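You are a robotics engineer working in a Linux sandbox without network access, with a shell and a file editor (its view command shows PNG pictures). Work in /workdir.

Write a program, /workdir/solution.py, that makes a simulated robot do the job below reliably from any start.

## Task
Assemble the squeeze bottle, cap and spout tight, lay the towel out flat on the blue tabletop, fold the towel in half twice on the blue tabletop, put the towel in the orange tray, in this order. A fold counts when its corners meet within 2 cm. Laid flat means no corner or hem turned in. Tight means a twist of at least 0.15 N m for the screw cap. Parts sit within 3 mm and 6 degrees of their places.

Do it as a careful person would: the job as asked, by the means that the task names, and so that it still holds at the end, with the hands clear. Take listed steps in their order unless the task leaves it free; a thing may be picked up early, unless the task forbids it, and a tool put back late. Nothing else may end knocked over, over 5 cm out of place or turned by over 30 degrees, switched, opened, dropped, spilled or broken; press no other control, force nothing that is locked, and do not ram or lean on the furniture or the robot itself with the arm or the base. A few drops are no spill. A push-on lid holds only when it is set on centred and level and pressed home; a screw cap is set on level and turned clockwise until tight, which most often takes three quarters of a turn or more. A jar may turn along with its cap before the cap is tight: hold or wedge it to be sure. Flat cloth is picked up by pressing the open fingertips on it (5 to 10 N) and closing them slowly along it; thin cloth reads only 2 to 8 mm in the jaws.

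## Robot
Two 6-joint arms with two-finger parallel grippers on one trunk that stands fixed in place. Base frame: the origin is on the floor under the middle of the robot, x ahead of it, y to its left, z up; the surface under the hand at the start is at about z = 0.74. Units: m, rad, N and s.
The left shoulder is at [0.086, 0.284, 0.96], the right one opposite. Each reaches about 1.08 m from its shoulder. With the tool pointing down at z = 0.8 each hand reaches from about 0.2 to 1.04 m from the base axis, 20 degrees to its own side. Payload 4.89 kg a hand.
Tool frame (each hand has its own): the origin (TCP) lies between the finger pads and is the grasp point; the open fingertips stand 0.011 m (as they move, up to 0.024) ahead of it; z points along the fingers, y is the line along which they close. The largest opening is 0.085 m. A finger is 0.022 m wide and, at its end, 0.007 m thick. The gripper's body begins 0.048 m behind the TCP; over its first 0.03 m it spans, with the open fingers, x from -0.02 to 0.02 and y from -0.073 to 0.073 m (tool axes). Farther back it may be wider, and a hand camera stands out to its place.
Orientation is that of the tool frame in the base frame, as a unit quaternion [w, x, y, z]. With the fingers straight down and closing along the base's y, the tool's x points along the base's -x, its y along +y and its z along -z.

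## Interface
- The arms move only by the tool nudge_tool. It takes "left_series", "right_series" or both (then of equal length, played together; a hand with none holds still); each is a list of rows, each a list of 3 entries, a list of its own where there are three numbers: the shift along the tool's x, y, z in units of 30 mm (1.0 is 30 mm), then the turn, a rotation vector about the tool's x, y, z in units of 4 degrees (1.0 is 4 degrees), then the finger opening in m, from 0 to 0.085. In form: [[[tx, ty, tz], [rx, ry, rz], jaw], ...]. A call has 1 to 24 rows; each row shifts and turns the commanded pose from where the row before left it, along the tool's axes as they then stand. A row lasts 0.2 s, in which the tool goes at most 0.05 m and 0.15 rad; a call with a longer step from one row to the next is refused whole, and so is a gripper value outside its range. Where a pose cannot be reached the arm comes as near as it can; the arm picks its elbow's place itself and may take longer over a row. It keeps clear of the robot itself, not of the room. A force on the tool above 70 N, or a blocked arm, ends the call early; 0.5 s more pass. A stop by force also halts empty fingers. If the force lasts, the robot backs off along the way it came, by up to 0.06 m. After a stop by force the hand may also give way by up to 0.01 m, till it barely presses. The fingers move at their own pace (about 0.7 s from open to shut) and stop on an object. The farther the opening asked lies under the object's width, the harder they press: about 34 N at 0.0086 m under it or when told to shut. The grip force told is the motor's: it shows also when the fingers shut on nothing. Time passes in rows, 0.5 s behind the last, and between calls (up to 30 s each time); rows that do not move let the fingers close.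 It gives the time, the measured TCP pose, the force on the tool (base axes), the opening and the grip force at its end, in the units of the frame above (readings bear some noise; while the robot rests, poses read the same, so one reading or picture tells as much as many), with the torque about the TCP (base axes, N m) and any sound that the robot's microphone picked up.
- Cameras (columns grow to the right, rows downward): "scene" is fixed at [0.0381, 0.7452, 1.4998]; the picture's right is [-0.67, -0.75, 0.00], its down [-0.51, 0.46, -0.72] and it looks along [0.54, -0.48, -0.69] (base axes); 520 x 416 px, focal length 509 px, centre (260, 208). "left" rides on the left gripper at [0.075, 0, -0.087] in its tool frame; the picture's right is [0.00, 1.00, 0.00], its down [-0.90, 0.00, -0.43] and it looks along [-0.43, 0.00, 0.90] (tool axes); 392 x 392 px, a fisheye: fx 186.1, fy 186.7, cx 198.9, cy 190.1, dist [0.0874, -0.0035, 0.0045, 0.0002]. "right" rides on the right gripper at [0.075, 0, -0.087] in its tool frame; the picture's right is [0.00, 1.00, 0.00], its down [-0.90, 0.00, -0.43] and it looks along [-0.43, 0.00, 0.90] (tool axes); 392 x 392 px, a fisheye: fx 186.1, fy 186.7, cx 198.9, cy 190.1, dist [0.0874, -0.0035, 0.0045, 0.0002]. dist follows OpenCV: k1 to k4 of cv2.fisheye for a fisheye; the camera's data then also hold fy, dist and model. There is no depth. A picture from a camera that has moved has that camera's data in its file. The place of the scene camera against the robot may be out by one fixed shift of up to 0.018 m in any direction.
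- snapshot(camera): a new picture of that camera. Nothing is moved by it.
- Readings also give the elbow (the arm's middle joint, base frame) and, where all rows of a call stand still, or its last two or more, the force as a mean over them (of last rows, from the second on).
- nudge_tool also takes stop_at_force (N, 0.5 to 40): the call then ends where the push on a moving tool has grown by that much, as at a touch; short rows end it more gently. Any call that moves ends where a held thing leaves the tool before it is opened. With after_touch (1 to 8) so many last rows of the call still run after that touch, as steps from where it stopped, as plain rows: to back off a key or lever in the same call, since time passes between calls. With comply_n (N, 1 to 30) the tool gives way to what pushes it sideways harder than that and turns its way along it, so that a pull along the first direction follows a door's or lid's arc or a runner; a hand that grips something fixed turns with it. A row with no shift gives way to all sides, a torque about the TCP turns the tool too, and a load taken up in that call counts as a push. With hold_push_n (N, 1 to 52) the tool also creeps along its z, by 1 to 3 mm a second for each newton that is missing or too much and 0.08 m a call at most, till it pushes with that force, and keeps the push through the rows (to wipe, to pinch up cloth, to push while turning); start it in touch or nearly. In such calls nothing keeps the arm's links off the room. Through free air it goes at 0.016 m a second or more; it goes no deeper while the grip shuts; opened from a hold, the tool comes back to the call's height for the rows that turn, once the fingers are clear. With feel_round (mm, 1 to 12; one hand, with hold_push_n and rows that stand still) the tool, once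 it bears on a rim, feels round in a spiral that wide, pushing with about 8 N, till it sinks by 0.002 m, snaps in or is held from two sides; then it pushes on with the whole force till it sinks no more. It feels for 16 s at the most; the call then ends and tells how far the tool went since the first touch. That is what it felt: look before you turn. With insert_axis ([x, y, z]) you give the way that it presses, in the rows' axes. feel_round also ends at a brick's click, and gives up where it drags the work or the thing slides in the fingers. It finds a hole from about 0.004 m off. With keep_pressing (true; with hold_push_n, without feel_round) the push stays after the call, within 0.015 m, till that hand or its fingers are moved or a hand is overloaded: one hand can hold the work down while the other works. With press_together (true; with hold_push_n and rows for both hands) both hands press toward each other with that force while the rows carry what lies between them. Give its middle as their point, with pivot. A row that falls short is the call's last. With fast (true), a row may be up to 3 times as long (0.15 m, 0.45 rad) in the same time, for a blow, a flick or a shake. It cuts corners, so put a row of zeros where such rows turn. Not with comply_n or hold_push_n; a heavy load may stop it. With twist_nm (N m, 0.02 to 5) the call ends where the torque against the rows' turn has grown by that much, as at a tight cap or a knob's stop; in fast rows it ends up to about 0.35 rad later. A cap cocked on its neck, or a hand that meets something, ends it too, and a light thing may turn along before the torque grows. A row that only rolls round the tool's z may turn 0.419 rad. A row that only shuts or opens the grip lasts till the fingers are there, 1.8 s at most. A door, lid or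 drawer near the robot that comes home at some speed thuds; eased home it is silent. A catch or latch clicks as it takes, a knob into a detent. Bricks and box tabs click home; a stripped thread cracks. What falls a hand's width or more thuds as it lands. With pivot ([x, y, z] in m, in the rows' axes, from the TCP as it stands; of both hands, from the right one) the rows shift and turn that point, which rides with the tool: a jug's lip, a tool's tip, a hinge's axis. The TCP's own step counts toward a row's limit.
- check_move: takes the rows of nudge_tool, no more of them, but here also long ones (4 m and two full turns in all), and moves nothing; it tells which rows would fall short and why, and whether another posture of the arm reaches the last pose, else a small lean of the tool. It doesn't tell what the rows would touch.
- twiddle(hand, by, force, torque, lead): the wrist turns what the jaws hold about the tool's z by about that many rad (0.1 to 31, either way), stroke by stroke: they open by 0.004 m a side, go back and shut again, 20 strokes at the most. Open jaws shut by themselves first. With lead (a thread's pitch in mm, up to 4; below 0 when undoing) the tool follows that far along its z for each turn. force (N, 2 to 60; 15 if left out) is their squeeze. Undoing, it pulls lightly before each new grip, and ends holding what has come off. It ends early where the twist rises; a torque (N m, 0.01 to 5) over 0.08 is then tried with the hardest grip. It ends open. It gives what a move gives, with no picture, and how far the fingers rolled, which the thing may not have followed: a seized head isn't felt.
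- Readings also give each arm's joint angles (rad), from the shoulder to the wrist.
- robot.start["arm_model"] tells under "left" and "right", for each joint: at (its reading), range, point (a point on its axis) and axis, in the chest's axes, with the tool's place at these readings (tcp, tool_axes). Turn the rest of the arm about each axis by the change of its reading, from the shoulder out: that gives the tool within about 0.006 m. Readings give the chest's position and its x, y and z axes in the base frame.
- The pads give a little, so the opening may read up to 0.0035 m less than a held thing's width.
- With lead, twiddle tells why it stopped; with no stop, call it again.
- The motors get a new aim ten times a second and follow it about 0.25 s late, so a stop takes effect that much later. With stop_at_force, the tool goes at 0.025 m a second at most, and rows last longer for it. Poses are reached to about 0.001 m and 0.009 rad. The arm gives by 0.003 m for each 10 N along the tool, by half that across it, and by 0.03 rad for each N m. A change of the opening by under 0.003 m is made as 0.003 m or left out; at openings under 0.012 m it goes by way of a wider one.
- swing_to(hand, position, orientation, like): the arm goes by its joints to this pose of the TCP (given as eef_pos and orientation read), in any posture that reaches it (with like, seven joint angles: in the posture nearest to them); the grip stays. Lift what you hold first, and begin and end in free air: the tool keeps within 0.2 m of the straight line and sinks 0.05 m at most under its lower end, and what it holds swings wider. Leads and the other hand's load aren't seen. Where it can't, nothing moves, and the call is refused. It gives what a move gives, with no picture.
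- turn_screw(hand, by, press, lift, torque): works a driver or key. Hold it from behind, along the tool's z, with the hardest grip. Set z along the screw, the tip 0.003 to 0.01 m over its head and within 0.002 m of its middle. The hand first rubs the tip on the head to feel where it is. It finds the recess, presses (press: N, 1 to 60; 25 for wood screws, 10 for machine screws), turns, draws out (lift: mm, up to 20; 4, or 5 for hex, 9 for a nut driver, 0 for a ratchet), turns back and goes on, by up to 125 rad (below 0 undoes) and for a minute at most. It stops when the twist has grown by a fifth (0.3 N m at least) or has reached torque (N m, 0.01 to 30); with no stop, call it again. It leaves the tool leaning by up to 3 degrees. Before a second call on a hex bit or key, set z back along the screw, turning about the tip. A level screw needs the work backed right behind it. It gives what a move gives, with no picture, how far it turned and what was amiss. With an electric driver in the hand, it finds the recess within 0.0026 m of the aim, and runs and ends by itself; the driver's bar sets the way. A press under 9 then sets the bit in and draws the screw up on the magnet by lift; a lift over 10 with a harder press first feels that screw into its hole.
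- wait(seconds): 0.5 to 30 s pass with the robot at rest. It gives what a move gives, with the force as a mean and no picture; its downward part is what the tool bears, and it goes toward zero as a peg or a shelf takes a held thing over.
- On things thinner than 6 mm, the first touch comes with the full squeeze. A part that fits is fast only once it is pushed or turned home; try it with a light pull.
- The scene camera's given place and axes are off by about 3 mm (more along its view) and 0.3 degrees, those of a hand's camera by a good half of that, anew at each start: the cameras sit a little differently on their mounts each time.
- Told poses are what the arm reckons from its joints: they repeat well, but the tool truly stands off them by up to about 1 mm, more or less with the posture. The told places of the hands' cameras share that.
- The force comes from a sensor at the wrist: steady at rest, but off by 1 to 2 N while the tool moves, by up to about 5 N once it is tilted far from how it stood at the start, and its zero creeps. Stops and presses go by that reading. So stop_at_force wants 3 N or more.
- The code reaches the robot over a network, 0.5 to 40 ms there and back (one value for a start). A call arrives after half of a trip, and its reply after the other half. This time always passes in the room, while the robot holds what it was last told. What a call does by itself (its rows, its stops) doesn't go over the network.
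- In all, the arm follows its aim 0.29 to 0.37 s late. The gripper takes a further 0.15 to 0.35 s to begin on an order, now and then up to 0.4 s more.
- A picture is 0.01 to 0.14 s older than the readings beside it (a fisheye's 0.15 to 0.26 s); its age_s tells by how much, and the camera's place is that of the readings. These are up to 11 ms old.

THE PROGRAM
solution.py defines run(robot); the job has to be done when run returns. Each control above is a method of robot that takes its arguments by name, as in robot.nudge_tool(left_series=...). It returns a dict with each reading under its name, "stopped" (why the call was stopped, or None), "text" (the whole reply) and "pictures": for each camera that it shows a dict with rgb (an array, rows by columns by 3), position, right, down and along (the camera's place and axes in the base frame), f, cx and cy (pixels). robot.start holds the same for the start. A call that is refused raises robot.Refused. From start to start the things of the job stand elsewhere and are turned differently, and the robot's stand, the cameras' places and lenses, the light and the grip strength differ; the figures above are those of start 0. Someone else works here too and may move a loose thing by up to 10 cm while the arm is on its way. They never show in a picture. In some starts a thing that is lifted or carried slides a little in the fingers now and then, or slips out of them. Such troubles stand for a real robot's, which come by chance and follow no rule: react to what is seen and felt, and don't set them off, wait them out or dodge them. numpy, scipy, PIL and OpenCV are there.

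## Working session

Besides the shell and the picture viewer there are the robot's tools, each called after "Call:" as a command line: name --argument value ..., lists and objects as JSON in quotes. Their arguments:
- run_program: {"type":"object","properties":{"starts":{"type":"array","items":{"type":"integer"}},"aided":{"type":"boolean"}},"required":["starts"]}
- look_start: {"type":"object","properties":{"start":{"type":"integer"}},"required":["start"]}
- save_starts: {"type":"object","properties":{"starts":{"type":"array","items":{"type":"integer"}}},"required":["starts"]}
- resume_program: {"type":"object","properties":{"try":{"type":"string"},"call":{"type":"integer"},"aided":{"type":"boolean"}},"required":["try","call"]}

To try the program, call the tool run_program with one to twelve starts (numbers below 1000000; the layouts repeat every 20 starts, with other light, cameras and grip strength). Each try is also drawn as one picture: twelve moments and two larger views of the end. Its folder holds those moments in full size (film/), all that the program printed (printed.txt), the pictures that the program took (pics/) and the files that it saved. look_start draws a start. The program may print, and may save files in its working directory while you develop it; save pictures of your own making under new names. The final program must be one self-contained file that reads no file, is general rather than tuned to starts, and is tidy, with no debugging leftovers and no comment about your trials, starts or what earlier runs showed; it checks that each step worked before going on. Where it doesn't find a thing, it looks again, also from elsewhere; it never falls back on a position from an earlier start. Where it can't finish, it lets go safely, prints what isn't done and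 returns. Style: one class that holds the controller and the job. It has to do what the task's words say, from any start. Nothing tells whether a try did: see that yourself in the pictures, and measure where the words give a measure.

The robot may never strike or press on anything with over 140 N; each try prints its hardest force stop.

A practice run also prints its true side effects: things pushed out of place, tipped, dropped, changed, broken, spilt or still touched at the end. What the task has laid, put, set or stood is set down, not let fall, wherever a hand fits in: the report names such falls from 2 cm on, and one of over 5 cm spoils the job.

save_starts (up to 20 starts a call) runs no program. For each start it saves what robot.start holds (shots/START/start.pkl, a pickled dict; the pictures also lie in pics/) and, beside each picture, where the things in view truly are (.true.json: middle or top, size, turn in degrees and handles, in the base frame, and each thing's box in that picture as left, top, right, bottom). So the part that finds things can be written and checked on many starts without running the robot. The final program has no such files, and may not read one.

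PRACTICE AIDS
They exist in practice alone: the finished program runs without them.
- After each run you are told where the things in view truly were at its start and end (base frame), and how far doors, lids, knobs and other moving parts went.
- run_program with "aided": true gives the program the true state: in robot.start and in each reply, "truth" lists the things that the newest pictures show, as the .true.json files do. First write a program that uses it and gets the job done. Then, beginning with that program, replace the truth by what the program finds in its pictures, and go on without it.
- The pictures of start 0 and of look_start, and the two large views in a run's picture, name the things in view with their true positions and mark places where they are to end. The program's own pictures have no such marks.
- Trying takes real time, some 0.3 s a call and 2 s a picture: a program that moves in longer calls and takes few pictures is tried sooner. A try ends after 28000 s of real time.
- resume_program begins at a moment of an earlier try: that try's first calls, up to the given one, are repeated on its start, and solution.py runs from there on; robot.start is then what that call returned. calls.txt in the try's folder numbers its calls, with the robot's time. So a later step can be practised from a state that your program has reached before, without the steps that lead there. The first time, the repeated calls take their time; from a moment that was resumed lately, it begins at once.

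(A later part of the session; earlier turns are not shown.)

View /workdir/runs/083_start1037/film.png

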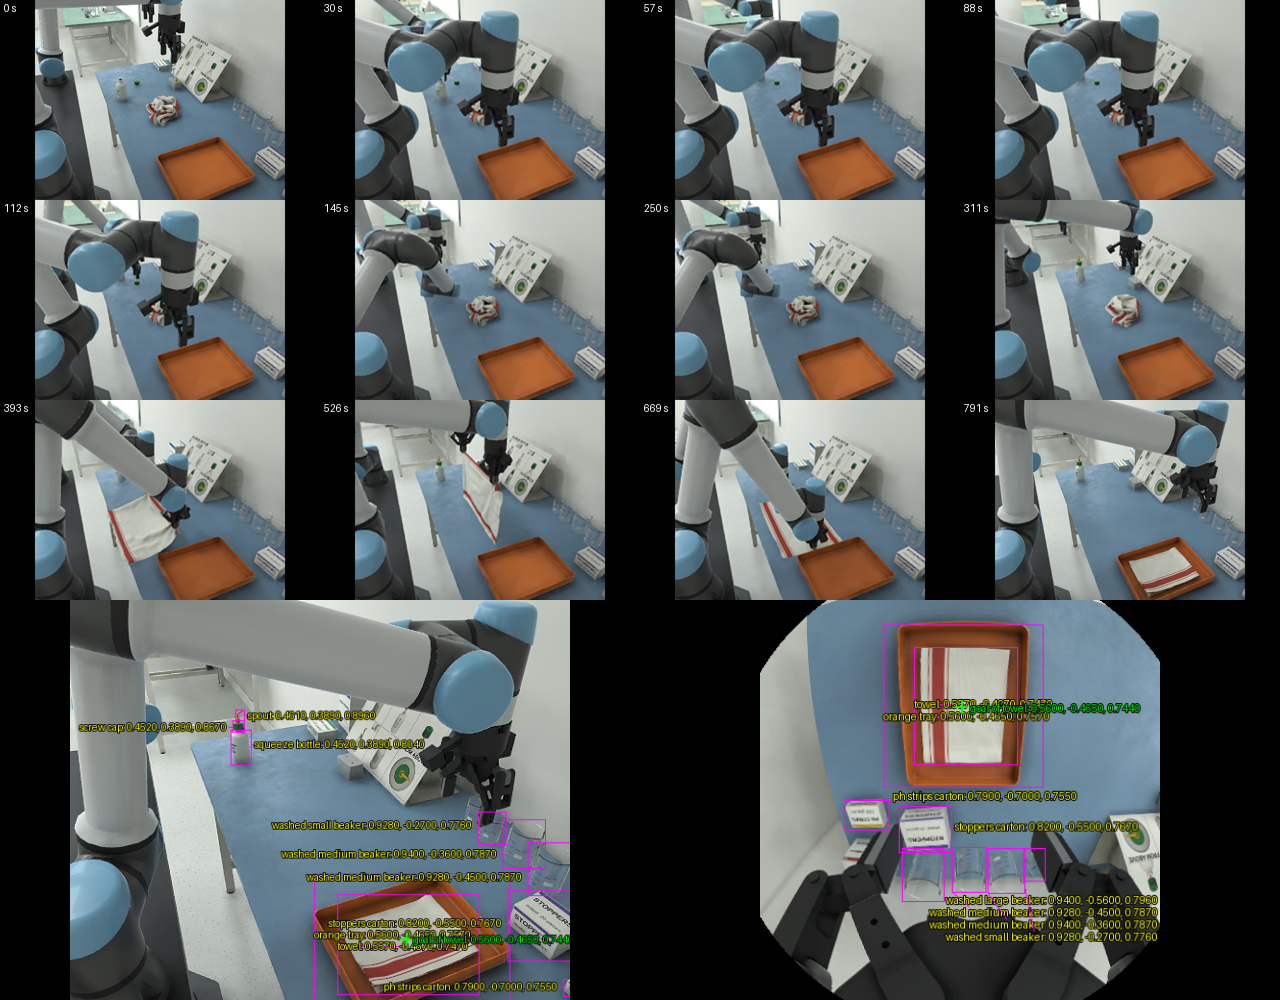

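```bash
cd /workdir; for d in runs/083_start*; do echo "== $d"; cat $d/printed.txt | cut -c1-160 | head -30; done; echo; grep -n -i -E "left the|slip|leaves" runs/083_start*/calls.txt | cut -c1-260 | head -20
```

```text
== runs/083_start1020
The job is done.
== runs/083_start1021
Looking again: stopped in row 7 (right hand): the held thing left the tool; the commanded pose is now the measured one
The job is done.
== runs/083_start1022
Looking again: stopped in row 6 (right hand): the held thing left the tool; the commanded pose is now the measured one
Looking again: the towel is not in the fingers
Looking again: the layers are not evenly in the fingers
Looking again: the towel is not in the fingers
The job is done.
== runs/083_start1025
The job is done.
== runs/083_start1028
Looking again: the layers are not evenly in the fingers
Looking again: the layers are not evenly in the fingers
Looking again: the layers are not evenly in the fingers
Looking again: the layers are not evenly in the fingers
Looking again: the layers are not evenly in the fingers
Looking again: the towel is not in the fingers
The job is done.
== runs/083_start1031
The job is done.
== runs/083_start1032
Looking again: the towel is not in the fingers
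The job is done.
== runs/083_start1033
The job is done.
== runs/083_start1035
The job is done.
== runs/083_start1037
Looking again: the towel is not in the fingers
The job is done.
== runs/083_start1038
Looking again: stopped in row 4 (left hand): the held thing left the tool; the commanded pose is now the measured one
Looking again: the layers are not evenly in the fingers
Looking again: stopped in row 4 (right hand): the held thing left the tool; the commanded pose is now the measured one
The job is done.
== runs/083_start1039
Looking again: a pose is out of reach
The job is done.
```

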